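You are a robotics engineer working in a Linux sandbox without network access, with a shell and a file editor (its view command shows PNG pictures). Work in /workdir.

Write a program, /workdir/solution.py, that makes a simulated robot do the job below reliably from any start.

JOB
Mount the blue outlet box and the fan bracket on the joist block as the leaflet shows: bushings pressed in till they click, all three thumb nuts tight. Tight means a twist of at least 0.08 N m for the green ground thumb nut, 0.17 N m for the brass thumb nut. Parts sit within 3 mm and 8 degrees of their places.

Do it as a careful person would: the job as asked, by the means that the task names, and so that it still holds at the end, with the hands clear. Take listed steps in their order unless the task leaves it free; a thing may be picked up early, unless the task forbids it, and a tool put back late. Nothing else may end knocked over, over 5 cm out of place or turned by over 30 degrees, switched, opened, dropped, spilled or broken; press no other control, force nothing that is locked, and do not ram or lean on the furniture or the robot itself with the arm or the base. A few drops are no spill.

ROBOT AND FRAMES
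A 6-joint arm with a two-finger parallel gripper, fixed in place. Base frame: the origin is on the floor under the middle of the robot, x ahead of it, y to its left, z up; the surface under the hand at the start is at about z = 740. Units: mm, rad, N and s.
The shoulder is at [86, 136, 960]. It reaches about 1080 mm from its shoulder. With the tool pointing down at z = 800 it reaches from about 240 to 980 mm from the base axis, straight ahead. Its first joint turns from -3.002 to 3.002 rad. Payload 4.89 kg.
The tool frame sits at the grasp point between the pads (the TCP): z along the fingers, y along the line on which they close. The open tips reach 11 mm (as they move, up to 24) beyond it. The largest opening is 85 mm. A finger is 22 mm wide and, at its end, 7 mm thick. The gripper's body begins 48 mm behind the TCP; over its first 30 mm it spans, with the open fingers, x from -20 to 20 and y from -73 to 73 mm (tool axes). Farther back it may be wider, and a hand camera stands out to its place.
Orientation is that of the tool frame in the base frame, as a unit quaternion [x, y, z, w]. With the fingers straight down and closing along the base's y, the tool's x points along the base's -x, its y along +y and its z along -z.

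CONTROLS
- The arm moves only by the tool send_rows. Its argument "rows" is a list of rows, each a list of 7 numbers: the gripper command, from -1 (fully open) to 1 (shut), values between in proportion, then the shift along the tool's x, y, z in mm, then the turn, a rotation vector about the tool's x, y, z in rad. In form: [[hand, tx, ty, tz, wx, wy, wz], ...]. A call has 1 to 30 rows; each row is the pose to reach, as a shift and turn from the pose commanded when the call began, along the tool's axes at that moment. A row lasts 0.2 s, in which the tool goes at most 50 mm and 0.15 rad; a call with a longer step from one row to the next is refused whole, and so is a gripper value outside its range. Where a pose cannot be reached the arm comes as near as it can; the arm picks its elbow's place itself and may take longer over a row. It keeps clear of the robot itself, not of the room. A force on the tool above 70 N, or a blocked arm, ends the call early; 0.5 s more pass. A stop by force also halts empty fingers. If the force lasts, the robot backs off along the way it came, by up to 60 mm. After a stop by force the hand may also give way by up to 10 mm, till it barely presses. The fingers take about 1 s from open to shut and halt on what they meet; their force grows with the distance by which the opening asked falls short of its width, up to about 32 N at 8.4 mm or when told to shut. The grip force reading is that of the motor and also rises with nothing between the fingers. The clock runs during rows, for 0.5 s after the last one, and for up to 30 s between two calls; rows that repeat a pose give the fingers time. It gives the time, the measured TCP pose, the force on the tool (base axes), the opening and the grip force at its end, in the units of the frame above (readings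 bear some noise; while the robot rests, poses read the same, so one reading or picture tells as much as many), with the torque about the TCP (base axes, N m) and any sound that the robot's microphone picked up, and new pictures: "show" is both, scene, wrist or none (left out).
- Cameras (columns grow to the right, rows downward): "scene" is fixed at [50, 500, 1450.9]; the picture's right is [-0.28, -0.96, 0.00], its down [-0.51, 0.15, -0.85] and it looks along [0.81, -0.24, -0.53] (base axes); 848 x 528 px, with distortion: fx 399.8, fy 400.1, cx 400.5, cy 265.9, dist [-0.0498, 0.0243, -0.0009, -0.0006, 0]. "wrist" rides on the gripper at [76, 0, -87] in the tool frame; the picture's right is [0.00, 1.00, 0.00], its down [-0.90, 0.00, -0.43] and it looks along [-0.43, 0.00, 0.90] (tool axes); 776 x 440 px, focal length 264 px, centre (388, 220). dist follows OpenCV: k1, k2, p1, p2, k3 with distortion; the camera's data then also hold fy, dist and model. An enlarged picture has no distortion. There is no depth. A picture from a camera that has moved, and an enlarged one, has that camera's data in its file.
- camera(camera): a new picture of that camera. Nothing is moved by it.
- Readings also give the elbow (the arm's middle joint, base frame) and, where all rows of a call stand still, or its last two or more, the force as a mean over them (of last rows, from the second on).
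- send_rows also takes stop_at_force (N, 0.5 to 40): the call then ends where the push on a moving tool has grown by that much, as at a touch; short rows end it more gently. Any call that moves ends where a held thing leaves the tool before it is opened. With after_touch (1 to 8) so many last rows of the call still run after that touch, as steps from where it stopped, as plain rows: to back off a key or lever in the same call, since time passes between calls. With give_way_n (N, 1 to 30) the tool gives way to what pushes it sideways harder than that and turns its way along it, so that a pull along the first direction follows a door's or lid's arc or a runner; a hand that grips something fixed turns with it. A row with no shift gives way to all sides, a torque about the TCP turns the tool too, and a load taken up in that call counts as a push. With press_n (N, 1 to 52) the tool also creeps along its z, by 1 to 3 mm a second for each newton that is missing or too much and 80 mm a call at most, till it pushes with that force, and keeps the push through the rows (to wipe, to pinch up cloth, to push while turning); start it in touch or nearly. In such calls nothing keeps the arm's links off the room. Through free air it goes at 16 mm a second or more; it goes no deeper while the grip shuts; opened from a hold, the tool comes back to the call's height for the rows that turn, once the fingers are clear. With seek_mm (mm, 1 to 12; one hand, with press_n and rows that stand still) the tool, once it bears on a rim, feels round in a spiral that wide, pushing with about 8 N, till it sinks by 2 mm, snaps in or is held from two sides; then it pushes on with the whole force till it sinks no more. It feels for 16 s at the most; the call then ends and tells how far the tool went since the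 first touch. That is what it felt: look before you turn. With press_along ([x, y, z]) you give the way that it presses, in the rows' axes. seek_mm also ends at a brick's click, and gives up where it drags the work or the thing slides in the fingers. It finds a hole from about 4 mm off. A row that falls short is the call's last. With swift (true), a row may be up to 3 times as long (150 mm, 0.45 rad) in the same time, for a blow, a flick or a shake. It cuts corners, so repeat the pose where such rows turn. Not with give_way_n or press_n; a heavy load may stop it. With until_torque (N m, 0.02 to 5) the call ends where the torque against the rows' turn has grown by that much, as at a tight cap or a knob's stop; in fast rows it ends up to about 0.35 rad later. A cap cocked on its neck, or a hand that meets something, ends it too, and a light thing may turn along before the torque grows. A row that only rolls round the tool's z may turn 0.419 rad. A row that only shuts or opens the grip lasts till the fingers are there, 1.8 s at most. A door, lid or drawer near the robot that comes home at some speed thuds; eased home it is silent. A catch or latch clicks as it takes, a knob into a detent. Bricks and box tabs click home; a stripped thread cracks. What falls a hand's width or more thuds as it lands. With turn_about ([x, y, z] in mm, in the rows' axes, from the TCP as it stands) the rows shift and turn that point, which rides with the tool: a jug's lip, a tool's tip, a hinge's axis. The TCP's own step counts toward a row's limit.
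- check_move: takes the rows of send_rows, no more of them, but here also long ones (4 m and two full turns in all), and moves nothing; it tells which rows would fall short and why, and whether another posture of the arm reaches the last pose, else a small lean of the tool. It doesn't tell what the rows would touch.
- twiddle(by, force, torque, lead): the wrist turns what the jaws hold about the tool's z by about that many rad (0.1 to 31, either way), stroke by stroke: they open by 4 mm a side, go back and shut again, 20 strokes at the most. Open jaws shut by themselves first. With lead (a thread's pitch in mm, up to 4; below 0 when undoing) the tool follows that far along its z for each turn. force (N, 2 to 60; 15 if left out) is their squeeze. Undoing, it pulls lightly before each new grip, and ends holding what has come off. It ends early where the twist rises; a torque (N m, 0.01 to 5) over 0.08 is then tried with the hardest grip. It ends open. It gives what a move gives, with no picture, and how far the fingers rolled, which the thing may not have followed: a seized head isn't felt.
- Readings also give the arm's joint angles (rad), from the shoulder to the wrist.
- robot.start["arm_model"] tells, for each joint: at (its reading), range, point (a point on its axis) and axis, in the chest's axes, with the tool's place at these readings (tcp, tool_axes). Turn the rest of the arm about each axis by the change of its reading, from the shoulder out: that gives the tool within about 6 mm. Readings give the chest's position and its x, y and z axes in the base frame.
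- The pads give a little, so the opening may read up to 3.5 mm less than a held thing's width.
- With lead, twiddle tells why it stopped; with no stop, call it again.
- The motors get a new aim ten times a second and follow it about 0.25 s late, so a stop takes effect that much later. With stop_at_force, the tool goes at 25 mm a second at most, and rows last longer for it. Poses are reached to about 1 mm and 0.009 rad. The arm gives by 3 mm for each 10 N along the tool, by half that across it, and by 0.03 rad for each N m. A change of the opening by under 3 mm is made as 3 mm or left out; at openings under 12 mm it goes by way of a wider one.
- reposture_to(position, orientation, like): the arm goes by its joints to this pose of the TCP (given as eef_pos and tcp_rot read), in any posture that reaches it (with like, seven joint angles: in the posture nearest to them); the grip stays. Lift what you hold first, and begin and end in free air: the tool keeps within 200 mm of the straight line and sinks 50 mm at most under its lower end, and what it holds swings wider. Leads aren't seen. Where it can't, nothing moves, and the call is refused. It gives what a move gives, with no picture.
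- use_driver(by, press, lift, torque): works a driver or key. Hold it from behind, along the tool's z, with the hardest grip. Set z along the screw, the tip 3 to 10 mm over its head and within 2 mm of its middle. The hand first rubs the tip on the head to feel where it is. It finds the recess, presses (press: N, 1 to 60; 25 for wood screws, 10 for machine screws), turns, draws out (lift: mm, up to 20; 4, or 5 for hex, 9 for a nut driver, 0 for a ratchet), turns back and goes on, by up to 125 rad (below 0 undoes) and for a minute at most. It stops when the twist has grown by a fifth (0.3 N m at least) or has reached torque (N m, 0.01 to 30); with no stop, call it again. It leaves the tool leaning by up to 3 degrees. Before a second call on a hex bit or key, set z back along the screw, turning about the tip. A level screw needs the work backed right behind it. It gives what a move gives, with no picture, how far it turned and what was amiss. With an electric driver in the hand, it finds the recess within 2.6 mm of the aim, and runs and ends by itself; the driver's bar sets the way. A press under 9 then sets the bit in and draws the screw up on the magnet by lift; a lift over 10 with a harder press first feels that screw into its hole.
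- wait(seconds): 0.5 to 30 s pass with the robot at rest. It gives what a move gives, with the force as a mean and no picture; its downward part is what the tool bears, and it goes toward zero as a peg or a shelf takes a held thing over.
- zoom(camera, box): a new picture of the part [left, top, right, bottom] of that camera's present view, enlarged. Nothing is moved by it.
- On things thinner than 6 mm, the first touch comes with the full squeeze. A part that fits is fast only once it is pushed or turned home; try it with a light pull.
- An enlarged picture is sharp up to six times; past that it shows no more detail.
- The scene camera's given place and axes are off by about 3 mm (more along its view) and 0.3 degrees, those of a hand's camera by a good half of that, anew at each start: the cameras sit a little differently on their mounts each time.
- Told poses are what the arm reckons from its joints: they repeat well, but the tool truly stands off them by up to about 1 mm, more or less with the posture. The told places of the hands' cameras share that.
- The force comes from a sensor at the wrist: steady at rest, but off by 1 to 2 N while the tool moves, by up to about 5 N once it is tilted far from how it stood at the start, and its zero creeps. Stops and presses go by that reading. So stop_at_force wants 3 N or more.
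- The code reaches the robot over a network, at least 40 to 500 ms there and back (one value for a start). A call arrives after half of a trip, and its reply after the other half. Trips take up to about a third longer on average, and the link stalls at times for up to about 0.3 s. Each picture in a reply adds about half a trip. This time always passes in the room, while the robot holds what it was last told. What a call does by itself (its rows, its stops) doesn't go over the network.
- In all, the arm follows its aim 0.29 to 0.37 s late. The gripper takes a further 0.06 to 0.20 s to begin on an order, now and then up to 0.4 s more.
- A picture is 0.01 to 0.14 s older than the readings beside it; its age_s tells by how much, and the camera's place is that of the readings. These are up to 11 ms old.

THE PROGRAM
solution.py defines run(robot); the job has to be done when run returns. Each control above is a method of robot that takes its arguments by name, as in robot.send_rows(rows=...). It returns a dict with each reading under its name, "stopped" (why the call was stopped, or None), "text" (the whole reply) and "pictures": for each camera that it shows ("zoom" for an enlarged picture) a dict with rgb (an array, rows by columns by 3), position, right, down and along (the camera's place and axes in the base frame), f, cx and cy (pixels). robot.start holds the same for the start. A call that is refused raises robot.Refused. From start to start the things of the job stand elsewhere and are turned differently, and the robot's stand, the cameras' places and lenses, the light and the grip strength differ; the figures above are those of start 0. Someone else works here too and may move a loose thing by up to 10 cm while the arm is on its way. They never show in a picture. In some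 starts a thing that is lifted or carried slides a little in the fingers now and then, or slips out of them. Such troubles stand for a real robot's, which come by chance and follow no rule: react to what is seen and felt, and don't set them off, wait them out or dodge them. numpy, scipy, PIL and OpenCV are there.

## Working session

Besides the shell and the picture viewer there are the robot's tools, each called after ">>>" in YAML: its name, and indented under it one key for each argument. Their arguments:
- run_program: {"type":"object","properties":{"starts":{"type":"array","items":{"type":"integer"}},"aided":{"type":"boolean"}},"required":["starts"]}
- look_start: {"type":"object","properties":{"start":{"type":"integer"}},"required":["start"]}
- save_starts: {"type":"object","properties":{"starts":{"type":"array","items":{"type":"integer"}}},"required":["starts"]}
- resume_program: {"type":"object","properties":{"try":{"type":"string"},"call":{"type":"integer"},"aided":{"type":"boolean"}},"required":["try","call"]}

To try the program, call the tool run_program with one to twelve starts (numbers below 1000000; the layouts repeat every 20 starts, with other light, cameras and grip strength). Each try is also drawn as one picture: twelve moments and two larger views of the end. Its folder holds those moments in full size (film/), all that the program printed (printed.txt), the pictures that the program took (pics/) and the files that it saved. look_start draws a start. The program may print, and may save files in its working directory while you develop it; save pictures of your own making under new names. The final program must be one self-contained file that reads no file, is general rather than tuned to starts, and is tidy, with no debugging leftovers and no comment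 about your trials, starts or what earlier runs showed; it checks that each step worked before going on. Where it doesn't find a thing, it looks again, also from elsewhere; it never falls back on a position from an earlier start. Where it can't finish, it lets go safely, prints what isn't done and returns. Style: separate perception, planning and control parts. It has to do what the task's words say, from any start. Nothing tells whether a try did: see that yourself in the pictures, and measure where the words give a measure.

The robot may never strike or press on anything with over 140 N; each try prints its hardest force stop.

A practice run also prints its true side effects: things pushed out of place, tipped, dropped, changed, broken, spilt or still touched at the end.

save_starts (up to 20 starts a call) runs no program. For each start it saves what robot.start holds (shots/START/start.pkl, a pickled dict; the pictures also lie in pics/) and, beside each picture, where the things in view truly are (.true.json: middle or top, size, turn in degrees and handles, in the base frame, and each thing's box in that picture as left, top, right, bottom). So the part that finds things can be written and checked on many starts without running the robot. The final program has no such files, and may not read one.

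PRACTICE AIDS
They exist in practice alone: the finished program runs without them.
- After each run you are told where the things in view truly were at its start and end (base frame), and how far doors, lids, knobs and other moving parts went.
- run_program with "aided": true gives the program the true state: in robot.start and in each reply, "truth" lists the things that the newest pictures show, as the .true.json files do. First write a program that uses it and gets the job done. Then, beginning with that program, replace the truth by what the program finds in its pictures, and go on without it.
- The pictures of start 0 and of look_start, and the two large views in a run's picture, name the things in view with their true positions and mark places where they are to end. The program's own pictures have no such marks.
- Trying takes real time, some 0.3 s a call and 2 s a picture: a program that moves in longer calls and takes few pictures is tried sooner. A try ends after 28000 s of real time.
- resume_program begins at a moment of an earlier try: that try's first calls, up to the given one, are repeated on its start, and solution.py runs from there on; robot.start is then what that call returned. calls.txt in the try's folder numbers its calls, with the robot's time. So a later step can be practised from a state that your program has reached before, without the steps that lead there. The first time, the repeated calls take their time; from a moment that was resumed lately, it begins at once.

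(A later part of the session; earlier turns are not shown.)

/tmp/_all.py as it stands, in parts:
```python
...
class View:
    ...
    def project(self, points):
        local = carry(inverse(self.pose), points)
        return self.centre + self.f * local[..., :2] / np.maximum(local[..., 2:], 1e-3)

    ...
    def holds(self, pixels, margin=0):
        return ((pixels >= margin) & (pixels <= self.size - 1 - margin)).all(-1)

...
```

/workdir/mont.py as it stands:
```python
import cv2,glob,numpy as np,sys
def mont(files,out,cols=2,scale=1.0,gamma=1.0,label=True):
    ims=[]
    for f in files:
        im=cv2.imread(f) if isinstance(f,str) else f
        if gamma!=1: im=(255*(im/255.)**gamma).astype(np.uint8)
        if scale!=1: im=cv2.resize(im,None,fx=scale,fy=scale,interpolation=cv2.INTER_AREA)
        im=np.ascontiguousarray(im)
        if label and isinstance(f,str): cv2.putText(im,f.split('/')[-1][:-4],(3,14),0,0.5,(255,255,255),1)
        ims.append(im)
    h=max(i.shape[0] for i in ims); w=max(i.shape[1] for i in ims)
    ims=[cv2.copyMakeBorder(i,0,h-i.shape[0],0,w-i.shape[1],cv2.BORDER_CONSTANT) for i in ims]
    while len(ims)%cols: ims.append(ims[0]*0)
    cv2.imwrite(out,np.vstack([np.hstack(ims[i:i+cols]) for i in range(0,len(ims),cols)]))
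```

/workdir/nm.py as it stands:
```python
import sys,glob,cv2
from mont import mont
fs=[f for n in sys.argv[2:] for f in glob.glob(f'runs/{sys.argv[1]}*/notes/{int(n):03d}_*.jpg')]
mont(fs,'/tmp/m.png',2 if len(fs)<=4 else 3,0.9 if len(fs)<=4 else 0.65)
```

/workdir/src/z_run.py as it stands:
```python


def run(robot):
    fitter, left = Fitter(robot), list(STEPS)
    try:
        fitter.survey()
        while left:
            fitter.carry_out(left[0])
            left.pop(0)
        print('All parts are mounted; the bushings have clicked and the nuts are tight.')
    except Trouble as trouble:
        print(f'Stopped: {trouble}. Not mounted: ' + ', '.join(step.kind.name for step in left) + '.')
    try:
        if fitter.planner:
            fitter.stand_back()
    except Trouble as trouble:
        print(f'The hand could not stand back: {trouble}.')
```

>>> resume_program:
  try: "runs/012_start21"
  call: 470

```text
start 21: the program ran to its end; ended at 1658 s after 40 calls; force stops 0; side effects: none; picture: runs/018_start21/film.png
truly, at the start (base frame, mm): blue outlet box middle [618.0, -28.0, 768.0], turned -90.0 degrees; steel spacer middle [379.0, -321.0, 758.0], turned 108.0 degrees; rubber isolator middle [682.0, -324.0, 753.0], turned 90.0 degrees; wide washer middle [578.0, -470.0, 759.0], turned -90.0 degrees; steel spacer middle [745.0, 32.0, 758.0], turned 130.0 degrees; rubber isolator middle [646.0, -155.0, 753.0], turned 169.0 degrees; wide washer middle [518.0, -470.0, 759.0], turned -90.0 degrees; ball seat bracket middle [721.0, -540.0, 771.0], turned 154.0 degrees; green ground thumb nut middle [481.0, -22.0, 756.0], turned 121.0 degrees; cable bushing middle [455.0, 171.0, 749.0], turned 130.0 degrees; brass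 thumb nut middle [578.0, -535.0, 756.0], turned 90.0 degrees; cable bushing middle [551.0, 85.0, 758.0], turned -162.0 degrees; brass thumb nut middle [518.0, -535.0, 756.0], turned 90.0 degrees; joist block middle [548.0, -240.0, 803.0], turned -90.0 degrees; grey kit board middle [573.0, -240.0, 751.0], turned -90.0 degrees
truly, at the end (base frame, mm): blue outlet box middle [548.0, -241.0, 814.0], turned -90.0 degrees; wide washer middle [507.0, -197.0, 847.0], turned -64.0 degrees; steel spacer middle [506.0, -198.0, 816.0], turned 122.0 degrees; wide washer middle [591.0, -282.0, 847.0], turned -71.0 degrees; ball seat bracket middle [548.0, -240.0, 868.0], turned -45.0 degrees; green ground thumb nut middle [548.0, -241.0, 810.0], turned 106.0 degrees; cable bushing middle [520.0, -268.0, 801.0], turned 82.0 degrees; brass thumb nut middle [591.0, -282.0, 855.0], turned 83.0 degrees; cable bushing middle [576.0, -213.0, 801.0], turned 173.0 degrees; brass thumb nut middle [507.0, -198.0, 855.0], turned 108.0 degrees; joist block middle [549.0, -240.0, 803.0], turned -90.0 degrees; grey kit board middle [573.0, -240.0, 751.0], turned -90.0 degrees; outlet box leaflet middle [820.0, -241.0, 873.0], turned -92.0 degrees
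36 0 tips over seat 2.2996830401348234 [-0.5 -0.4 -0.2] [-0.04  0.59]
36 14 tips over seat 2.899683040134846 [0.2 0.  1. ] [-0.14 -0.11]
   [490] send_rows {'stop_at_force': 3} 24 p [591.7, -282.2, 873.8] F [-1.1, -0.1, -0.8] T [0.02, -0.15, -0.04] o 35.3 0.0 stopped in row 24: the force on the tool changed by as much as was asked; the commanded pose now lies on the r
36 28 tips over seat 2.599683040134778 [ 0.2 -0.4  0.1] [ 1.06 -0.41]
   [495] send_rows {'stop_at_force': 3} 24 p [506.2, -197.9, 876.7] F [-1.4, 0.2, -0.5] T [0.0, -0.18, -0.03] o 35.3 0.1 stopped in row 21: the force on the tool changed by as much as was asked; the commanded pose now lies on the r
36 0 tips over seat 5.389103615521208 [-0.4  0.3  0.3] [-0.09  0.08]
   [500] send_rows {'stop_at_force': 3} 24 p [506.3, -198.2, 876.6] F [-1.2, 0.3, -1.2] T [-0.03, -0.17, -0.03] o 35.3 0.0 stopped in row 20: the force on the tool changed by as much as was asked; the commanded pose now lies on the r
36 14 tips over seat 5.289103615521185 [ 0.3 -0.1 -0.1] [ 0.01 -0.22]
   [509] send_rows {'stop_at_force': 3} 24 p [506.1, -198.1, 874.2] F [-1.3, 0.5, -1.0] T [-0.07, -0.19, -0.03] o 35.3 0.1 stopped in row 24: the force on the tool changed by as much as was asked; the commanded pose now lies on the r
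36 28 tips over seat 2.8891036155212078 [-0.1  0.3  0.2] [-0.19 -0.12]
```

```bash
cd /workdir; cat > t17.py <<'E'
exec(open('dev.py').read())
run,sc=sys.argv[1],sys.argv[2]; P=np.array(eval(sys.argv[3]),float)
d=pickle.load(open(glob.glob(f'runs/{run}/scan{sc}.pkl')[0],'rb')); ims=[]
for v in map(unpack,d['close']):
    px=v.project(P)
    if v.holds(px,10):
        x,y=px.astype(int); im=cv2.copyMakeBorder(v.rgb[:,:,::-1].astype('u1'),60,60,60,60,0)[y:y+120,x:x+120]; ims.append(cv2.resize(im,None,fx=3,fy=3,interpolation=cv2.INTER_CUBIC))
cv2.imwrite('/tmp/m.png',np.hstack(ims)); print(len(ims))
E
python3 t17.py 017_start45 1 "583,194,747"; grep -n "cand steel\|steel spacer \[" runs/017_start45/printed.txt | head -40 | cut -c1-200
```

```text
1
10:  cand steel spacer [673. 244. 758.] T0 0.81
16:  cand steel spacer [579. 194. 747.] T90 0.71
19:  cand steel spacer [ 470. -658.  747.] T90 0.44
20:  cand steel spacer [ 800. -613.  747.] T90 0.40
23:  cand steel spacer [ 743. -700.  747.] T90 0.34
24:  cand steel spacer [573.  93. 756.] T90 0.33
25:  cand steel spacer [ 543. -622.  747.] T90 0.32
26:  cand steel spacer [ 528. -709.  747.] T90 0.31
27:  inspect [5, 6] steel spacer [578.6 191.8 752.9] [578.41 209.19 748.35] T75.3 Y-120.5 sure 0.25 hover 1.3 guesses [76, 75]
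29:  inspect [9, 10] steel spacer [ 465.7 -643.3  744.9] [ 465.83 -625.37  743.82] T86.4 Y-78.2 sure 0.17 hover -3.4 guesses [90, 90]
30:  inspect [11, 12] steel spacer [ 791.9 -622.9  748.2] [ 792.14 -604.86  747.87] T88.8 Y-88.3 sure 0.22 hover 0.6 guesses [0, 89]
31:  inspect [13, 14] steel spacer [ 744.9 -713.2  746.9] [ 746.08 -695.34  745.1 ] T84.2 Y-90.2 sure 0.31 hover -2.1 guesses [90, 90]
32:  inspect [15, 16] steel spacer [575.   90.4 750.8] [586.88 103.89 749.59] T86.1 Y-130.5 sure 0.00 hover -4.2 guesses [90, 72]
33:  inspect [17, 18] steel spacer [ 529.5 -634.8  748.9] [ 529.17 -616.88  747.26] T84.8 Y-95.4 sure 0.02 hover 0.0 guesses [90, 90]
34:  inspect [19, 20] steel spacer [ 532.3 -714.4  747.2] [ 544.69 -701.36  747.16] T89.9 Y-135.2 sure 0.01 hover -0.1 guesses [90, 90]
89:  inspect [51, 52] steel spacer [673.2 243.8 758.3] [673.19 243.78 740.27] T0.0 Y12.5 sure 0.86 hover 0.0 guesses [0, 0]
100:  cand steel spacer [ 524. -858.  747.] T90 0.70
101:  cand steel spacer [582. 195. 747.] T90 0.62
102:  cand steel spacer [ 527. -611.  747.] T90 0.50
103:  cand steel spacer [ 466. -810.  747.] T90 0.45
104:  cand steel spacer [716. -28. 747.] T90 0.43
105:  cand steel spacer [ 467. -652.  747.] T90 0.39
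106:  cand steel spacer [ 545. -622.  747.] T90 0.38
107:  cand steel spacer [171. -49. 747.] T90 0.38
108:  cand steel spacer [170. 132. 747.] T90 0.37
109:  cand steel spacer [ 800. -613.  747.] T90 0.37
110:  cand steel spacer [ 170. -109.  747.] T90 0.35
111:  cand steel spacer [ 759. -289.  747.] T90 0.34
112:  cand steel spacer [ 170. -147.  747.] T90 0.33
113:  inspect [58, 59] steel spacer [ 521.9 -846.8  746.9] [ 539.9  -846.96  746.56] T88.7 Y179.2 sure 0.01 hover -0.7 guesses [0, 90]
114:  inspect [60, 61] steel spacer [578.6 193.7 747.7] [578.69 211.68 747.7 ] T89.8 Y-8.3 sure 0.36 hover 0.5 guesses [90, 75]
115:  inspect [62, 63] steel spacer [ 534.7 -613.9  747.2] [ 530.16 -631.27  747.04] T89.3 Y109.1 sure 0.28 hover -0.2 guesses [90, 90]
116:  inspect [64, 65] steel spacer [ 464.2 -800.5  748. ] [ 465.23 -782.63  745.97] T83.4 Y-91.9 sure 0.48 hover -1.2 guesses [90, 90]
117:  inspect [66, 67] steel spacer [ 467.8 -783.3  746.7] [ 467.93 -765.37  745.26] T85.3 Y-95.9 sure 0.19 hover -2.0 guesses [90, 90]
119:  cand steel spacer [ 463. -765.  747.] T90 0.62
120:  cand steel spacer [ 525. -664.  747.] T90 0.41
121:  cand steel spacer [ 473. -650.  747.] T90 0.40
122:  inspect [68, 69] steel spacer [ 464.2 -782.5  747.1] [ 466.04 -764.96  743.45] T78.2 Y-111.3 sure 0.47 hover -3.6 guesses [90, 90]
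123:  inspect [70, 71] steel spacer [ 465.7 -783.   745.4] [ 467.47 -765.28  743.11] T82.7 Y-96.3 sure 0.00 hover -4.1 guesses [90, 90]
125:  cand steel spacer [ 466. -800.  747.] T90 0.52
```

View /tmp/m.png

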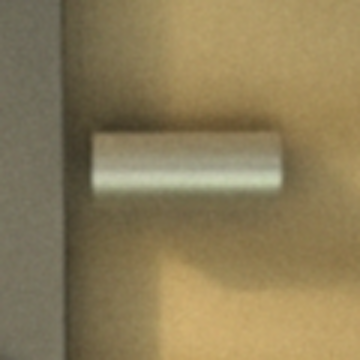

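```bash
cd /workdir; python3 nm.py 017_start45 5 6 60 61 64 65
```

```text
(no output)
```

View /tmp/m.png

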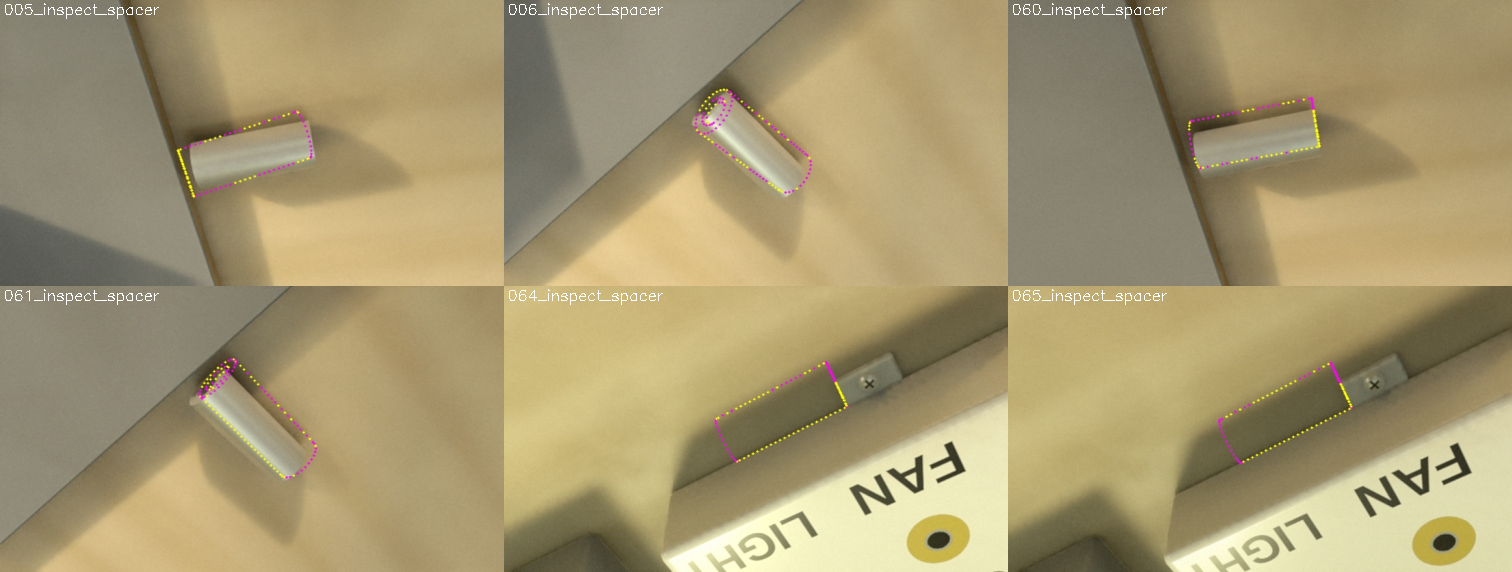

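```bash
cd /workdir; python3 - <<'E'
import json
for s in (4,5,6,17):
    for c in ('scene',):
        for t in json.load(open(f'shots/{s}/pics/000_{c}.true.json'))['things']:
            if t.get('tilt',0)>20 or 'axes' in t or len(t)>6: print(s,t)
E
cat tab.py
```

```text
4 {'name': 'blue outlet box', 'centre': [703.0, 64.0, 768.0], 'size': [119.0, 119.0, 38.0], 'yaw': 92.0, 'tilt': 0, 'foot_top_z': [749.0, 787.0], 'box': [470, 249, 530, 291]}
4 {'name': 'steel spacer', 'centre': [482.0, -269.0, 747.0], 'size': [14.0, 13.0, 36.0], 'yaw': -93.0, 'tilt': 90, 'foot_top_z': [738.0, 755.0], 'box': [483, 393, 504, 406]}
4 {'name': 'rubber isolator', 'centre': [735.0, -95.0, 753.0], 'size': [22.0, 21.0, 9.0], 'yaw': -173.0, 'tilt': 0, 'foot_top_z': [749.0, 758.0], 'box': [538, 303, 548, 311]}
4 {'name': 'wide washer', 'centre': [628.0, -420.0, 759.0], 'size': [22.0, 21.0, 2.0], 'yaw': -90.0, 'tilt': 0, 'foot_top_z': [758.0, 760.0], 'box': [612, 442, 629, 458]}
4 {'name': 'steel spacer', 'centre': [568.0, 106.0, 767.0], 'size': [14.0, 13.0, 36.0], 'yaw': -151.0, 'tilt': 0, 'foot_top_z': [749.0, 785.0], 'box': [448, 263, 454, 276]}
4 {'name': 'rubber isolator', 'centre': [702.0, -312.0, 753.0], 'size': [22.0, 21.0, 9.0], 'yaw': -36.0, 'tilt': 0, 'foot_top_z': [749.0, 758.0], 'box': [594, 376, 608, 389]}
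4 {'name': 'wide washer', 'centre': [568.0, -420.0, 759.0], 'size': [22.0, 21.0, 2.0], 'yaw': -90.0, 'tilt': 0, 'foot_top_z': [758.0, 760.0], 'box': [585, 455, 600, 471]}
4 {'name': 'ball seat bracket', 'centre': [701.0, -425.0, 774.0], 'size': [146.0, 70.0, 50.0], 'yaw': -90.0, 'tilt': 0, 'foot_top_z': [749.0, 799.0], 'box': [612, 400, 708, 494]}
4 {'name': 'green ground thumb nut', 'centre': [595.0, 187.0, 749.0], 'size': [20.0, 19.0, 15.0], 'yaw': 177.0, 'tilt': 90, 'foot_top_z': [736.0, 763.0], 'box': [444, 254, 450, 261]}
4 {'name': 'cable bushing', 'centre': [764.0, 237.0, 749.0], 'size': [28.0, 28.0, 18.0], 'yaw': 119.0, 'tilt': 0, 'foot_top_z': [740.0, 758.0], 'box': [481, 236, 490, 245]}
4 {'name': 'brass thumb nut', 'centre': [628.0, -485.0, 756.0], 'size': [24.0, 23.0, 15.0], 'yaw': 90.0, 'tilt': 0, 'foot_top_z': [749.0, 764.0], 'box': [648, 486, 673, 509]}
4 {'name': 'cable bushing', 'centre': [533.0, 206.0, 749.0], 'size': [28.0, 28.0, 18.0], 'yaw': 27.0, 'tilt': 0, 'foot_top_z': [740.0, 758.0], 'box': [422, 253, 431, 262]}
4 {'name': 'brass thumb nut', 'centre': [568.0, -485.0, 756.0], 'size': [24.0, 23.0, 15.0], 'yaw': 90.0, 'tilt': 0, 'foot_top_z': [749.0, 764.0], 'box': [617, 501, 641, 525]}
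4 {'name': 'joist block', 'centre': [598.0, -190.0, 803.0], 'size': [220.0, 144.0, 108.0], 'yaw': -90.0, 'tilt': 0, 'foot_top_z': [749.0, 857.0], 'box': [467, 301, 585, 406]}
4 {'name': 'grey kit board', 'centre': [623.0, -190.0, 751.0], 'size': [720.0, 240.0, 23.0], 'yaw': -90.0, 'tilt': 0, 'foot_top_z': [740.0, 763.0], 'box': [421, 253, 775, 548]}
4 {'name': 'outlet box leaflet', 'centre': [907.0, -209.0, 873.0], 'size': [420.0, 193.0, 265.0], 'yaw': -93.0, 'tilt': 0, 'foot_top_z': [740.0, 1005.0], 'box': [542, 185, 859, 428]}
5 {'name': 'blue outlet box', 'centre': [618.0, 22.0, 768.0], 'size': [119.0, 119.0, 38.0], 'yaw': -90.0, 'tilt': 0, 'foot_top_z': [749.0, 787.0], 'box': [393, 391, 465, 452]}
5 {'name': 'steel spacer', 'centre': [583.0, 194.0, 747.0], 'size': [14.0, 13.0, 36.0], 'yaw': -179.0, 'tilt': 90, 'foot_top_z': [737.0, 756.0], 'box': [374, 465, 393, 482]}
5 {'name': 'rubber isolator', 'centre': [494.0, -561.0, 750.0], 'size': [22.0, 21.0, 9.0], 'yaw': 2.0, 'tilt': 90, 'foot_top_z': [736.0, 765.0], 'box': [587, 351, 595, 359]}
5 {'name': 'wide washer', 'centre': [578.0, -420.0, 759.0], 'size': [22.0, 21.0, 2.0], 'yaw': -90.0, 'tilt': 0, 'foot_top_z': [758.0, 760.0], 'box': [538, 358, 546, 362]}
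5 {'name': 'steel spacer', 'centre': [673.0, 244.0, 758.0], 'size': [14.0, 13.0, 36.0], 'yaw': 132.0, 'tilt': 0, 'foot_top_z': [740.0, 776.0], 'box': [333, 449, 341, 467]}
5 {'name': 'rubber isolator', 'centre': [357.0, -365.0, 744.0], 'size': [22.0, 21.0, 9.0], 'yaw': 53.0, 'tilt': 0, 'foot_top_z': [740.0, 749.0], 'box': [603, 402, 614, 411]}
5 {'name': 'wide washer', 'centre': [518.0, -420.0, 759.0], 'size': [22.0, 21.0, 2.0], 'yaw': -90.0, 'tilt': 0, 'foot_top_z': [758.0, 760.0], 'box': [557, 365, 565, 370]}
5 {'name': 'ball seat bracket', 'centre': [651.0, -425.0, 774.0], 'size': [146.0, 70.0, 50.0], 'yaw': -90.0, 'tilt': 0, 'foot_top_z': [749.0, 799.0], 'box': [505, 334, 538, 363]}
5 {'name': 'green ground thumb nut', 'centre': [360.0, 9.0, 748.0], 'size': [20.0, 19.0, 15.0], 'yaw': 138.0, 'tilt': 0, 'foot_top_z': [740.0, 755.0], 'box': [522, 480, 534, 492]}
5 {'name': 'cable bushing', 'centre': [685.0, 130.0, 758.0], 'size': [28.0, 28.0, 18.0], 'yaw': 75.0, 'tilt': 0, 'foot_top_z': [749.0, 767.0], 'box': [369, 423, 381, 436]}
5 {'name': 'brass thumb nut', 'centre': [578.0, -485.0, 756.0], 'size': [24.0, 23.0, 15.0], 'yaw': 90.0, 'tilt': 0, 'foot_top_z': [749.0, 764.0], 'box': [549, 349, 557, 356]}
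5 {'name': 'cable bushing', 'centre': [498.0, 63.0, 758.0], 'size': [28.0, 28.0, 18.0], 'yaw': -140.0, 'tilt': 0, 'foot_top_z': [749.0, 767.0], 'box': [450, 451, 464, 466]}
5 {'name': 'brass thumb nut', 'centre': [518.0, -485.0, 756.0], 'size': [24.0, 23.0, 15.0], 'yaw': 90.0, 'tilt': 0, 'foot_top_z': [749.0, 764.0], 'box': [568, 356, 576, 363]}
5 {'name': 'teal t-shirt', 'centre': [430.0, 480.0, 762.0], 'corners': [[319.0, 462.0, 755.0], [433.0, 385.0, 756.0], [536.0, 511.0, 750.0], [374.0, 596.0, 745.0]], 'top_z': 805.0, 'own_corners': [[379.0, 457.0, 743.0], [434.0, 486.0, 742.0], [462.0, 418.0, 741.0], [386.0, 595.0, 741.0]], 'lies_open': 0.22, 'neck': [475.0, 515.0, 742.0]}
5 {'name': 'joist block', 'centre': [548.0, -190.0, 803.0], 'size': [220.0, 144.0, 108.0], 'yaw': -90.0, 'tilt': 0, 'foot_top_z': [749.0, 857.0], 'box': [456, 351, 553, 435]}
6 {'name': 'blue outlet box', 'centre': [716.0, 230.0, 764.0], 'size': [119.0, 119.0, 38.0], 'yaw': -3.0, 'tilt': 4, 'foot_top_z': [740.0, 787.0], 'box': [438, 402, 509, 466]}
6 {'name': 'steel spacer', 'centre': [763.0, -37.0, 767.0], 'size': [14.0, 13.0, 36.0], 'yaw': 112.0, 'tilt': 0, 'foot_top_z': [749.0, 785.0], 'box': [532, 384, 538, 398]}
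6 {'name': 'rubber isolator', 'centre': [547.0, -189.0, 750.0], 'size': [22.0, 21.0, 9.0], 'yaw': 179.0, 'tilt': 36, 'foot_top_z': [740.0, 760.0], 'box': [640, 422, 653, 433]}
6 {'name': 'wide washer', 'centre': [678.0, -420.0, 759.0], 'size': [22.0, 21.0, 2.0], 'yaw': -90.0, 'tilt': 0, 'foot_top_z': [758.0, 760.0], 'box': [635, 374, 643, 379]}
6 {'name': 'steel spacer', 'centre': [926.0, 99.0, 758.0], 'size': [14.0, 13.0, 36.0], 'yaw': -125.0, 'tilt': 0, 'foot_top_z': [740.0, 776.0], 'box': [461, 371, 466, 384]}
6 {'name': 'rubber isolator', 'centre': [715.0, -51.0, 753.0], 'size': [22.0, 21.0, 9.0], 'yaw': 12.0, 'tilt': 0, 'foot_top_z': [749.0, 758.0], 'box': [547, 399, 556, 407]}
6 {'name': 'wide washer', 'centre': [618.0, -420.0, 759.0], 'size': [22.0, 21.0, 2.0], 'yaw': -90.0, 'tilt': 0, 'foot_top_z': [758.0, 760.0], 'box': [657, 383, 666, 388]}
6 {'name': 'ball seat bracket', 'centre': [751.0, -425.0, 774.0], 'size': [146.0, 70.0, 50.0], 'yaw': -90.0, 'tilt': 0, 'foot_top_z': [749.0, 799.0], 'box': [599, 351, 631, 374]}
6 {'name': 'green ground thumb nut', 'centre': [612.0, -25.0, 756.0], 'size': [20.0, 19.0, 15.0], 'yaw': 66.0, 'tilt': 0, 'foot_top_z': [749.0, 764.0], 'box': [575, 423, 585, 433]}
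6 {'name': 'cable bushing', 'centre': [456.0, 143.0, 749.0], 'size': [28.0, 28.0, 18.0], 'yaw': 178.0, 'tilt': 0, 'foot_top_z': [740.0, 758.0], 'box': [593, 507, 614, 530]}
6 {'name': 'brass thumb nut', 'centre': [678.0, -485.0, 756.0], 'size': [24.0, 23.0, 15.0], 'yaw': 90.0, 'tilt': 0, 'foot_top_z': [749.0, 764.0], 'box': [645, 369, 655, 375]}
6 {'name': 'cable bushing', 'centre': [539.0, 79.0, 754.0], 'size': [28.0, 28.0, 18.0], 'yaw': 78.0, 'tilt': 90, 'foot_top_z': [735.0, 774.0], 'box': [574, 460, 590, 476]}
6 {'name': 'brass thumb nut', 'centre': [618.0, -485.0, 756.0], 'size': [24.0, 23.0, 15.0], 'yaw': 90.0, 'tilt': 0, 'foot_top_z': [749.0, 764.0], 'box': [667, 378, 678, 385]}
6 {'name': 'joist block', 'centre': [648.0, -190.0, 803.0], 'size': [220.0, 144.0, 108.0], 'yaw': -90.0, 'tilt': 0, 'foot_top_z': [749.0, 857.0], 'box': [556, 359, 656, 433]}
6 {'name': 'grey kit board', 'centre': [673.0, -190.0, 751.0], 'size': [720.0, 240.0, 23.0], 'yaw': -90.0, 'tilt': 0, 'foot_top_z': [740.0, 763.0], 'box': [481, 355, 713, 486]}
17 {'name': 'blue outlet box', 'centre': [618.0, -28.0, 768.0], 'size': [119.0, 119.0, 38.0], 'yaw': -90.0, 'tilt': 0, 'foot_top_z': [749.0, 787.0], 'box': [152, 321, 233, 389]}
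17 {'name': 'steel spacer', 'centre': [536.0, -82.0, 767.0], 'size': [14.0, 13.0, 36.0], 'yaw': -170.0, 'tilt': 0, 'foot_top_z': [749.0, 785.0], 'box': [238, 320, 249, 338]}
17 {'name': 'rubber isolator', 'centre': [698.0, -343.0, 751.0], 'size': [22.0, 21.0, 9.0], 'yaw': 5.0, 'tilt': 43, 'foot_top_z': [740.0, 762.0], 'box': [180, 278, 188, 287]}
17 {'name': 'wide washer', 'centre': [578.0, -470.0, 759.0], 'size': [22.0, 21.0, 2.0], 'yaw': -90.0, 'tilt': 0, 'foot_top_z': [758.0, 760.0], 'box': [233, 249, 241, 254]}
17 {'name': 'steel spacer', 'centre': [832.0, 9.0, 758.0], 'size': [14.0, 13.0, 36.0], 'yaw': 61.0, 'tilt': 0, 'foot_top_z': [740.0, 776.0], 'box': [54, 380, 72, 401]}
17 {'name': 'rubber isolator', 'centre': [700.0, -555.0, 750.0], 'size': [22.0, 21.0, 9.0], 'yaw': -37.0, 'tilt': 34, 'foot_top_z': [738.0, 762.0], 'box': [192, 242, 200, 250]}
17 {'name': 'wide washer', 'centre': [518.0, -470.0, 759.0], 'size': [22.0, 21.0, 2.0], 'yaw': -90.0, 'tilt': 0, 'foot_top_z': [758.0, 760.0], 'box': [254, 247, 263, 251]}
17 {'name': 'ball seat bracket', 'centre': [522.0, -614.0, 772.0], 'size': [146.0, 70.0, 50.0], 'yaw': -10.0, 'tilt': 11, 'foot_top_z': [738.0, 805.0], 'box': [235, 215, 284, 236]}
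17 {'name': 'green ground thumb nut', 'centre': [509.0, 162.0, 748.0], 'size': [20.0, 19.0, 15.0], 'yaw': -67.0, 'tilt': 0, 'foot_top_z': [740.0, 755.0], 'box': [247, 421, 261, 436]}
17 {'name': 'cable bushing', 'centre': [712.0, 212.0, 749.0], 'size': [28.0, 28.0, 18.0], 'yaw': 32.0, 'tilt': 0, 'foot_top_z': [740.0, 758.0], 'box': [86, 472, 114, 497]}
17 {'name': 'brass thumb nut', 'centre': [578.0, -535.0, 756.0], 'size': [24.0, 23.0, 15.0], 'yaw': 90.0, 'tilt': 0, 'foot_top_z': [749.0, 764.0], 'box': [234, 239, 243, 246]}
17 {'name': 'cable bushing', 'centre': [435.0, -29.0, 754.0], 'size': [28.0, 28.0, 18.0], 'yaw': 90.0, 'tilt': 90, 'foot_top_z': [736.0, 771.0], 'box': [290, 335, 301, 350]}
17 {'name': 'brass thumb nut', 'centre': [518.0, -535.0, 756.0], 'size': [24.0, 23.0, 15.0], 'yaw': 90.0, 'tilt': 0, 'foot_top_z': [749.0, 764.0], 'box': [255, 236, 264, 243]}
17 {'name': 'joist block', 'centre': [548.0, -240.0, 803.0], 'size': [220.0, 144.0, 108.0], 'yaw': -90.0, 'tilt': 0, 'foot_top_z': [749.0, 857.0], 'box': [203, 250, 274, 325]}
17 {'name': 'grey kit board', 'centre': [573.0, -240.0, 751.0], 'size': [720.0, 240.0, 23.0], 'yaw': -90.0, 'tilt': 0, 'foot_top_z': [740.0, 763.0], 'box': [134, 233, 290, 435]}
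import pickle, json
ab={'ball seat bracket':'BR','blue outlet box':'BOX','brass thumb nut':'bn','cable bushing':'bu','green ground thumb nut':'gn','grey kit board':'BOARD','joist block':'J','outlet box leaflet':'LEAF','rubber isolator':'iso','steel spacer':'sp','wide washer':'wa'}
for s in range(20):
    d=pickle.load(open(f'shots/{s}/start.pkl','rb'))
    print('==',s,d['eef_pos'],d['pictures']['scene']['position'])
    th={}
    for c in ('scene','wrist'):
        for t in json.load(open(f'shots/{s}/pics/000_{c}.true.json'))['things']:
            if 'size' not in t: print('  ??',t); continue
            th[(t['name'],tuple(t['centre']))]=t
    o=[]
    for k in sorted(th):
        t=th[k]; c=[int(x) for x in t['centre']]
        n=ab.get(t['name'],t['name'])
        if n in('bn','wa') and t['tilt']==0 and abs(t['yaw'])==90: o.append(n); continue
        o.append(f"{n}{c[0]},{c[1]},{c[2]}"+(f" y{int(t['yaw'])}" if n in('BR','BOX','J','LEAF') or t['tilt'] else '')+(f" T{t['tilt']}" if t['tilt'] else ''))
    print('   ',' | '.join(o))
```

```bash
cd /workdir && ls && wc -l src/*.py && cat build.py && cat src/a_geometry.py src/b_models.py
```

```text
build.py
corr2.pkl
dev.py
geo.py
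mont.py
nm.py
pics
rep.py
runs
shots
solution.py
src
start0
t1.py
t10.py
t11.py
t12.py
t13.py
t14.py
t15.py
t16.py
t17.py
t2.py
t3.py
t4.py
t5.py
t6.py
t7.py
t8.py
t9.py
tab.py
tails
xlib.py
  224 src/a_geometry.py
  112 src/b_models.py
  222 src/c_vision.py
  348 src/d_survey.py
  164 src/e_bench.py
  280 src/f_plan.py
  123 src/g_arm.py
  390 src/i_job.py
   17 src/z_run.py
 1880 total
"""python3 build.py [tail.py]: solution.py from src/, with a dev tail in place of src/z_run.py"""
import glob,sys
src=''.join(open(f).read() for f in sorted(glob.glob('/workdir/src/[a-y]_*.py')))
if len(sys.argv)>1: src+='\n\n'+open('/workdir/tails/common.py').read()+open('/workdir/tails/'+sys.argv[1]).read()
else: src+=open('/workdir/src/z_run.py').read()
compile(src,'solution.py','exec')
open('/workdir/solution.py','w').write(src)
print(len(src.splitlines()),'lines')
"""Mounts the outlet box and the fan bracket on the joist block, in the leaflet's order.

Parts of this file: geometry and part models, perception, planning, control, the job.
Lengths are in mm and angles in rad; a pose is a 4 x 4 matrix.
"""
from collections import namedtuple
from functools import lru_cache
from itertools import product

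import cv2
import numpy as np
from scipy import ndimage
from scipy.spatial.transform import Rotation

# ======================================================================================
# Geometry
# ======================================================================================

X, Y, Z = np.eye(3)
DEG = np.pi / 180


def unit(v):
    v = np.asarray(v, float)
    return v / np.maximum(np.linalg.norm(v, axis=-1, keepdims=True), 1e-12)


def length(v):
    return float(np.linalg.norm(v))


def angle_between(a, b):
    return float(np.arccos(np.clip(unit(a) @ unit(b), -1, 1)))


def wrap(angle):
    return (angle + np.pi) % (2 * np.pi) - np.pi


def pose(rotation=np.eye(3), position=(0, 0, 0)):
    matrix = np.eye(4)
    matrix[:3, :3], matrix[:3, 3] = rotation, position
    return matrix


def shift(*offset):
    return pose(position=np.ravel(offset))


def turn(vector):
    return pose(cv2.Rodrigues(np.asarray(vector, float))[0])


def twist(vector):
    """The pose for a shift followed by a rotation vector."""
    return shift(vector[:3]) @ turn(vector[3:])


def untwist(matrix):
    return np.r_[matrix[:3, 3], Rotation.from_matrix(matrix[:3, :3]).as_rotvec()]


def inverse(matrix):
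    rotation = matrix[:3, :3].T
    return pose(rotation, -rotation @ matrix[:3, 3])


def carry(matrix, points):
    return np.asarray(points) @ matrix[:3, :3].T + matrix[:3, 3]


def swing(start, end):
    """The shortest rotation that takes one direction to another."""
    axis = np.cross(start, end)
    if length(axis) < 1e-9:
        axis = np.cross(start, X if abs(start[0]) < 0.9 else Y)
    return turn(unit(axis) * angle_between(start, end))


def blend(start, end, share):
    return start @ twist(untwist(inverse(start) @ end) * share)


def heading(vector):
    return float(np.arctan2(vector[1], vector[0]))


def tilt_of(matrix):
    return angle_between(matrix[:3, 2], Z)


class Cone:
    """An upright frustum."""

    def __init__(self, x, y, r0, z0, r1, z1):
        self.x, self.y, self.r0, self.z0, self.r1, self.z1 = x, y, r0, z0, r1, z1
        self.slope = (r1 - r0) / (z1 - z0)

    def distance(self, p, overlap=0.0):
        z = p[..., 2]
        radius = self.r0 + self.slope * (np.clip(z, self.z0, self.z1) - self.z0)
        side = np.hypot(p[..., 0] - self.x, p[..., 1] - self.y) - radius
        return combine(side, np.maximum(self.z0 - z, z - self.z1) - overlap)

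    def curves(self, step):
        for r, z in ((self.r0, self.z0), (self.r1, self.z1)):
            a = np.linspace(0, 2 * np.pi, max(12, int(2 * np.pi * r / step)), endpoint=False)
            yield (np.c_[self.x + r * np.cos(a), self.y + r * np.sin(a), z + 0 * a],
                   np.c_[-np.sin(a), np.cos(a), 0 * a])

    def outline(self, eye, step):
        """The two lines along which an eye sees the mantle end."""
        away = np.hypot(eye[0] - self.x, eye[1] - self.y)
        if self.slope or away < 1.5 * self.r0:
            return
        for sign in (-1, 1):
            a = heading(eye[:2] - (self.x, self.y)) + sign * np.arccos(self.r0 / away)
            x, y = self.x + self.r0 * np.cos(a), self.y + self.r0 * np.sin(a)
            yield segment((x, y, self.z0), (x, y, self.z1), step)


class Prism:
    """A convex polygon (counter-clockwise) drawn out along the last of the given axes."""

    def __init__(self, corners, low, high, axes=(0, 1, 2)):
        self.corners, self.low, self.high = np.array(corners, float), low, high
        self.axes = list(axes)
        sides = unit(np.roll(self.corners, -1, 0) - self.corners)
        self.normals = np.c_[sides[:, 1], -sides[:, 0]]
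        self.offsets = (self.normals * self.corners).sum(1)

    def distance(self, p, overlap=0.0):
        u, v, w = (p[..., axis] for axis in self.axes)
        side = np.maximum.reduce([u * a + v * b - c
                                  for (a, b), c in zip(self.normals, self.offsets)])
        return combine(side, np.maximum(self.low - w, w - self.high) - overlap)

    def curves(self, step):
        order = np.argsort(self.axes)
        for a, b in zip(self.corners, np.roll(self.corners, -1, 0)):
            for start, end in (((*a, self.low), (*b, self.low)), ((*a, self.high), (*b, self.high)),
                               ((*a, self.low), (*a, self.high))):
                yield segment(np.array(start)[order], np.array(end)[order], step)

    def outline(self, eye, step):
        return ()


def combine(side, end):
    both = np.hypot(np.maximum(side, 0), np.maximum(end, 0))
    return both + np.minimum(np.maximum(side, end), 0)


def segment(start, end, step):
    start, end = np.array(start, float), np.array(end, float)
    count = int(round(length(end - start) / step))
    shares = (np.arange(count)[:, None] + 0.5) / max(count, 1)
    return start + shares * (end - start), np.tile(unit(end - start), (count, 1))


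def slab(x0, x1, y0, y1, z0, z1):
    return Prism([(x0, y0), (x1, y0), (x1, y1), (x0, y1)], z0, z1)


def lathe(profile, at=(0, 0)):
    """The cones of a turned piece, from its (radius, height) profile."""
    return [Cone(*at, *a, *b) for a, b in zip(profile, profile[1:]) if b[1] > a[1]]


def rod(radius, z0, z1, at=(0, 0)):
    return lathe([(radius, z0), (radius, z1)], at)


class Shape:
    """Solids less cuts, plus things set into the cuts, with the edges that a camera can see."""

    def __init__(self, solids, cuts=(), inserts=(), step=2.0):
        self.solids, self.cuts, self.inserts, self.step = solids, list(cuts), list(inserts), step
        curves = [c for piece in solids + self.cuts + self.inserts for c in piece.curves(step)]
        points, tangents = (np.vstack(column) for column in zip(*curves))
        keep = np.zeros(len(points), bool)
        keep[np.unique(points.round(2) + 0.0, axis=0, return_index=True)[1]] = True
        keep &= self.on_surface(points)
        self.points, self.tangents = points[keep], tangents[keep]
        self.middle = (self.points.min(0) + self.points.max(0)) / 2
        self.radius = np.linalg.norm(self.points - self.middle, axis=1).max()

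    def distance(self, p):
        """About the signed distance of points from the surface."""
        d = np.minimum.reduce([piece.distance(p) for piece in self.solids])
        for piece in self.cuts:
            d = np.maximum(d, -piece.distance(p, 0.3))
        for piece in self.inserts:
            d = np.minimum(d, piece.distance(p))
        return d

    def on_surface(self, points):
        around = self.distance(points[:, None] + 0.3 * np.array(list(product((-1, 1), repeat=3))))
        return (around.min(1) < -0.05) & (around.max(1) > 0.05)

    def hides(self, points, eye):
        """Which points lie behind this shape for the eye (all in the shape's frame)."""
        rays = unit(eye - points)
        along = ((self.middle - points) * rays).sum(1)
        chord = self.radius ** 2 + along ** 2 - ((self.middle - points) ** 2).sum(1)
        near = (chord > 0) & (along + np.sqrt(np.abs(chord)) > 0.5)
        half = np.sqrt(chord[near])
        first = np.maximum(along[near] - half, 0.5)
        last = np.minimum(along[near] + half, np.linalg.norm(eye - points[near], axis=1))
        shares = np.linspace(0, 1, int(np.clip(2 * self.radius, 24, 90))) ** 1.6
        steps = first[:, None] + (last - first)[:, None] * shares
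        samples = points[near, None] + steps[..., None] * rays[near, None]
        hidden = np.zeros(len(points), bool)
        hidden[near] = (self.distance(samples.astype(np.float32)) < -0.08).any(1)
        return hidden

    def edges_from(self, eye):
        """The points and tangents of the edges that are in sight of the eye."""
        lines = [line for piece in self.solids + self.inserts
                 for line in piece.outline(eye, self.step)]
        points = np.vstack([self.points] + [line[0] for line in lines])
        tangents = np.vstack([self.tangents] + [line[1] for line in lines])
        seen = ~self.hides(points, eye) & (self.distance(points) < 0.1)
        return points[seen], tangents[seen]


# ======================================================================================
# Models of the kit and of the hand
# ======================================================================================

def mirrored(corners):
    """A polygon that is symmetric about both axes, from its corners in the first quadrant."""
    half = corners + [(-x, y) for x, y in corners[::-1]]
    return half + [(-x, -y) for x, y in half]


def both_sides(profile, half_width):
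    """A profile in the y-z plane and its mirror image, drawn out along x."""
    return [Prism(corners, -half_width, half_width, (1, 2, 0))
            for corners in (profile, [(-y, z) for y, z in profile[::-1]])]


# The bench frame lies in the middle of the block's top: x away from the robot, z up.
STUDS = [(42.0, -42.0), (-42.0, 42.0)]
CABLE_HOLES = [(28.0, 28.0), (-28.0, -28.0)]
STUD_TOP, BOARD_TOP, TABLE_TOP = 62.0, -46.0, -55.0
BOX_FLOOR, BOX_RIM, BOSS_TOP, GROUND_STUD_TOP = 2.7, 37.5, 7.0, 13.4

BLOCK = Shape([slab(-68, 68, -95, 95, -38, 0)]
              + [c for at in STUDS for c in lathe([(2.9, 0), (2.9, 61), (1.6, STUD_TOP)], at)],
              [c for at in CABLE_HOLES for c in rod(13.4, -38, 0, at)], step=4)
BLOCK_FOOT = Shape([slab(-72, 72, -110, 110, BOARD_TOP, -38)], step=8)
BOARD = Shape([slab(-95, 145, -360, 360, TABLE_TOP, BOARD_TOP)], step=10)
PEGS = Shape([c for x in (-30, 30) for c in rod(6.5, BOARD_TOP, BOARD_TOP + 9, (x, -230))]
             + [c for y in (186, 245) for c in rod(3, BOARD_TOP, BOARD_TOP + 14, (-38, y))])

# The parts' frames lie in the middle of their undersides, z up as they are mounted.
BOX = Shape([slab(-59.3, 59.3, -59.3, 59.3, 0, BOX_RIM)],
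            [slab(-56.7, 56.7, -56.7, 56.7, BOX_FLOOR, BOX_RIM)]
            + [c for at in STUDS for c in rod(4.2, 0, BOX_FLOOR, at)]
            + [c for at in CABLE_HOLES for c in rod(11.4, 0, BOX_FLOOR, at)],
            lathe([(6.8, BOX_FLOOR), (6.8, BOSS_TOP), (2.3, BOSS_TOP), (2.3, 12.6),
                   (1.6, GROUND_STUD_TOP)]),
            step=3.5)
BRACKET_HOLES = [(59.4, 0.0), (-59.4, 0.0)]
BRACKET = Shape([Prism(mirrored([(72.6, 10.5), (68.6, 13.7), (14, 35)]), 0, 3)] + rod(26, 40, 50)
                + both_sides([(29.4, 3), (32.2, 3), (26, 40), (23.2, 40)], 9.6),
                [c for at in BRACKET_HOLES for c in rod(3.8, 0, 3, at)] + rod(13.8, 0, 3)
                + lathe([(22.3, 40), (16.5, 50)]) + [slab(0, 30, -12, 12, 40, 50)], step=2.5)
GREEN = Shape(lathe([(7.1, 0), (7.1, 5), (9.8, 5), (9.8, 14.2), (9.1, 15)]), rod(2.9, 0, 15),
              step=1.3)
BRASS = Shape(lathe([(7.6, 0), (7.6, 5), (11.9, 5), (11.9, 14.2), (11.2, 15)]), rod(3.4, 0, 15),
              step=1.5)
BUSHING = Shape(lathe([(10.6, 0), (10.6, 6), (14.1, 6), (14.1, 18)]),
                lathe([(7, 0), (7, 17), (8, 18)]), step=2)
SPACER = Shape(rod(7, 0, 36), lathe([(4.35, 0), (3.5, 0.85), (3.5, 35.15), (4.35, 36)]), step=1.5)
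ISOLATOR = Shape(rod(11, 0, 9), lathe([(4.7, 0), (3.7, 1), (3.7, 8), (4.7, 9)]), step=1.5)
WASHER = Shape(rod(11, 0, 2), rod(3.8, 0, 2), step=1.5)

# width: across the jaws; band: the heights between which the jaws bear on it;
# tips: how far above its underside the fingertips end; flips: both ends are alike.
Kind = namedtuple('Kind', 'name shape colour width band tips flips')
OUTLET_BOX = Kind('blue outlet box', BOX, 'blue', 2.6, (15, BOX_RIM), 15, False)
FAN_BRACKET = Kind('fan bracket', BRACKET, 'black', 52, (40, 50), 39.5, False)
GREEN_NUT = Kind('green ground thumb nut', GREEN, 'green', 19.6, (5, 14.2), 4, False)
BRASS_NUT = Kind('brass thumb nut', BRASS, 'brass', 23.8, (5, 14.2), 7, False)
CABLE_BUSHING = Kind('cable bushing', BUSHING, 'white', 28.2, (6, 18), 9, False)
STEEL_SPACER = Kind('steel spacer', SPACER, 'steel', 14, (0, 36), 24, True)
RUBBER_ISOLATOR = Kind('rubber isolator', ISOLATOR, 'red', 22, (0, 9), 1.5, True)
WIDE_WASHER = Kind('wide washer', WASHER, 'steel', 22, (0, 2), -2.5, True)
LARGE = (OUTLET_BOX, FAN_BRACKET)
SMALL = (GREEN_NUT, BRASS_NUT, RUBBER_ISOLATOR, CABLE_BUSHING, WIDE_WASHER, STEEL_SPACER)

FULL_OPENING, PAD_HALF_WIDTH = 85.0, 11.0
CAMERA_PITCH = 25.5 * DEG
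CAMERA_MOUNT = shift(75.1, 0, -87.2) @ turn(-CAMERA_PITCH * Y) @ turn(np.pi / 2 * Z)


def tip_reach(opening):
    """How far the fingertips reach beyond the TCP."""
    return np.sqrt(57.15 ** 2 - (opening / 2 - 4.9) ** 2) - 32.3


@lru_cache(None)
def fingers(opening):
    """The pads, their linkages and the palm, in the tool frame."""
    y, z = opening / 2, tip_reach(opening)
    outer = max(63, y + 31)
    return Shape(
        both_sides([(y, z - 38), (y + 6.5, z - 38), (y + 6.5, z), (y, z)], PAD_HALF_WIDTH)
        + both_sides([(y + 5, z - 40), (y + 13, z - 40), (y + 13, z - 6), (y + 5, z - 6)], 7.5)
        + both_sides([(min(y, 7), -87), (40, -100), (outer, -72 - y / 2), (y + 33, z - 45),
                      (y + 15, z - 38), (y, z - 38)], 14)
        + [Prism([(-42, -100), (42, -100), (42, -80), (25, -50), (-25, -50), (-42, -80)],
                 -19.5, 19.5, (1, 2, 0))], step=4)


def skin(shape, step):
    """Points all over a shape's surface."""
    axes = [np.arange(a - step, b + step, step)
            for a, b in zip(shape.points.min(0), shape.points.max(0))]
    grid = np.stack(np.meshgrid(*axes), -1).reshape(-1, 3)
    depth = shape.distance(grid)
    return np.vstack([shape.points, grid[(depth <= 0) & (depth > -step)]])


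HAND_BODY = skin(Shape(rod(38.5, -215, -100) + [slab(62, 100, -13, 13, -120, -84),
                                                slab(36, 70, -6, 6, -130, -105),
                                                slab(-55, -30, -15, 15, -125, -84)], step=10), 12)


@lru_cache(None)
def hand_points(opening):
    """Points on the hand, and the gap that each should keep from things."""
    points = np.vstack([skin(fingers(opening), 6), HAND_BODY])
    return points, 0.7 + 0.045 * np.maximum(tip_reach(opening) - points[:, 2] - 12, 0)
```

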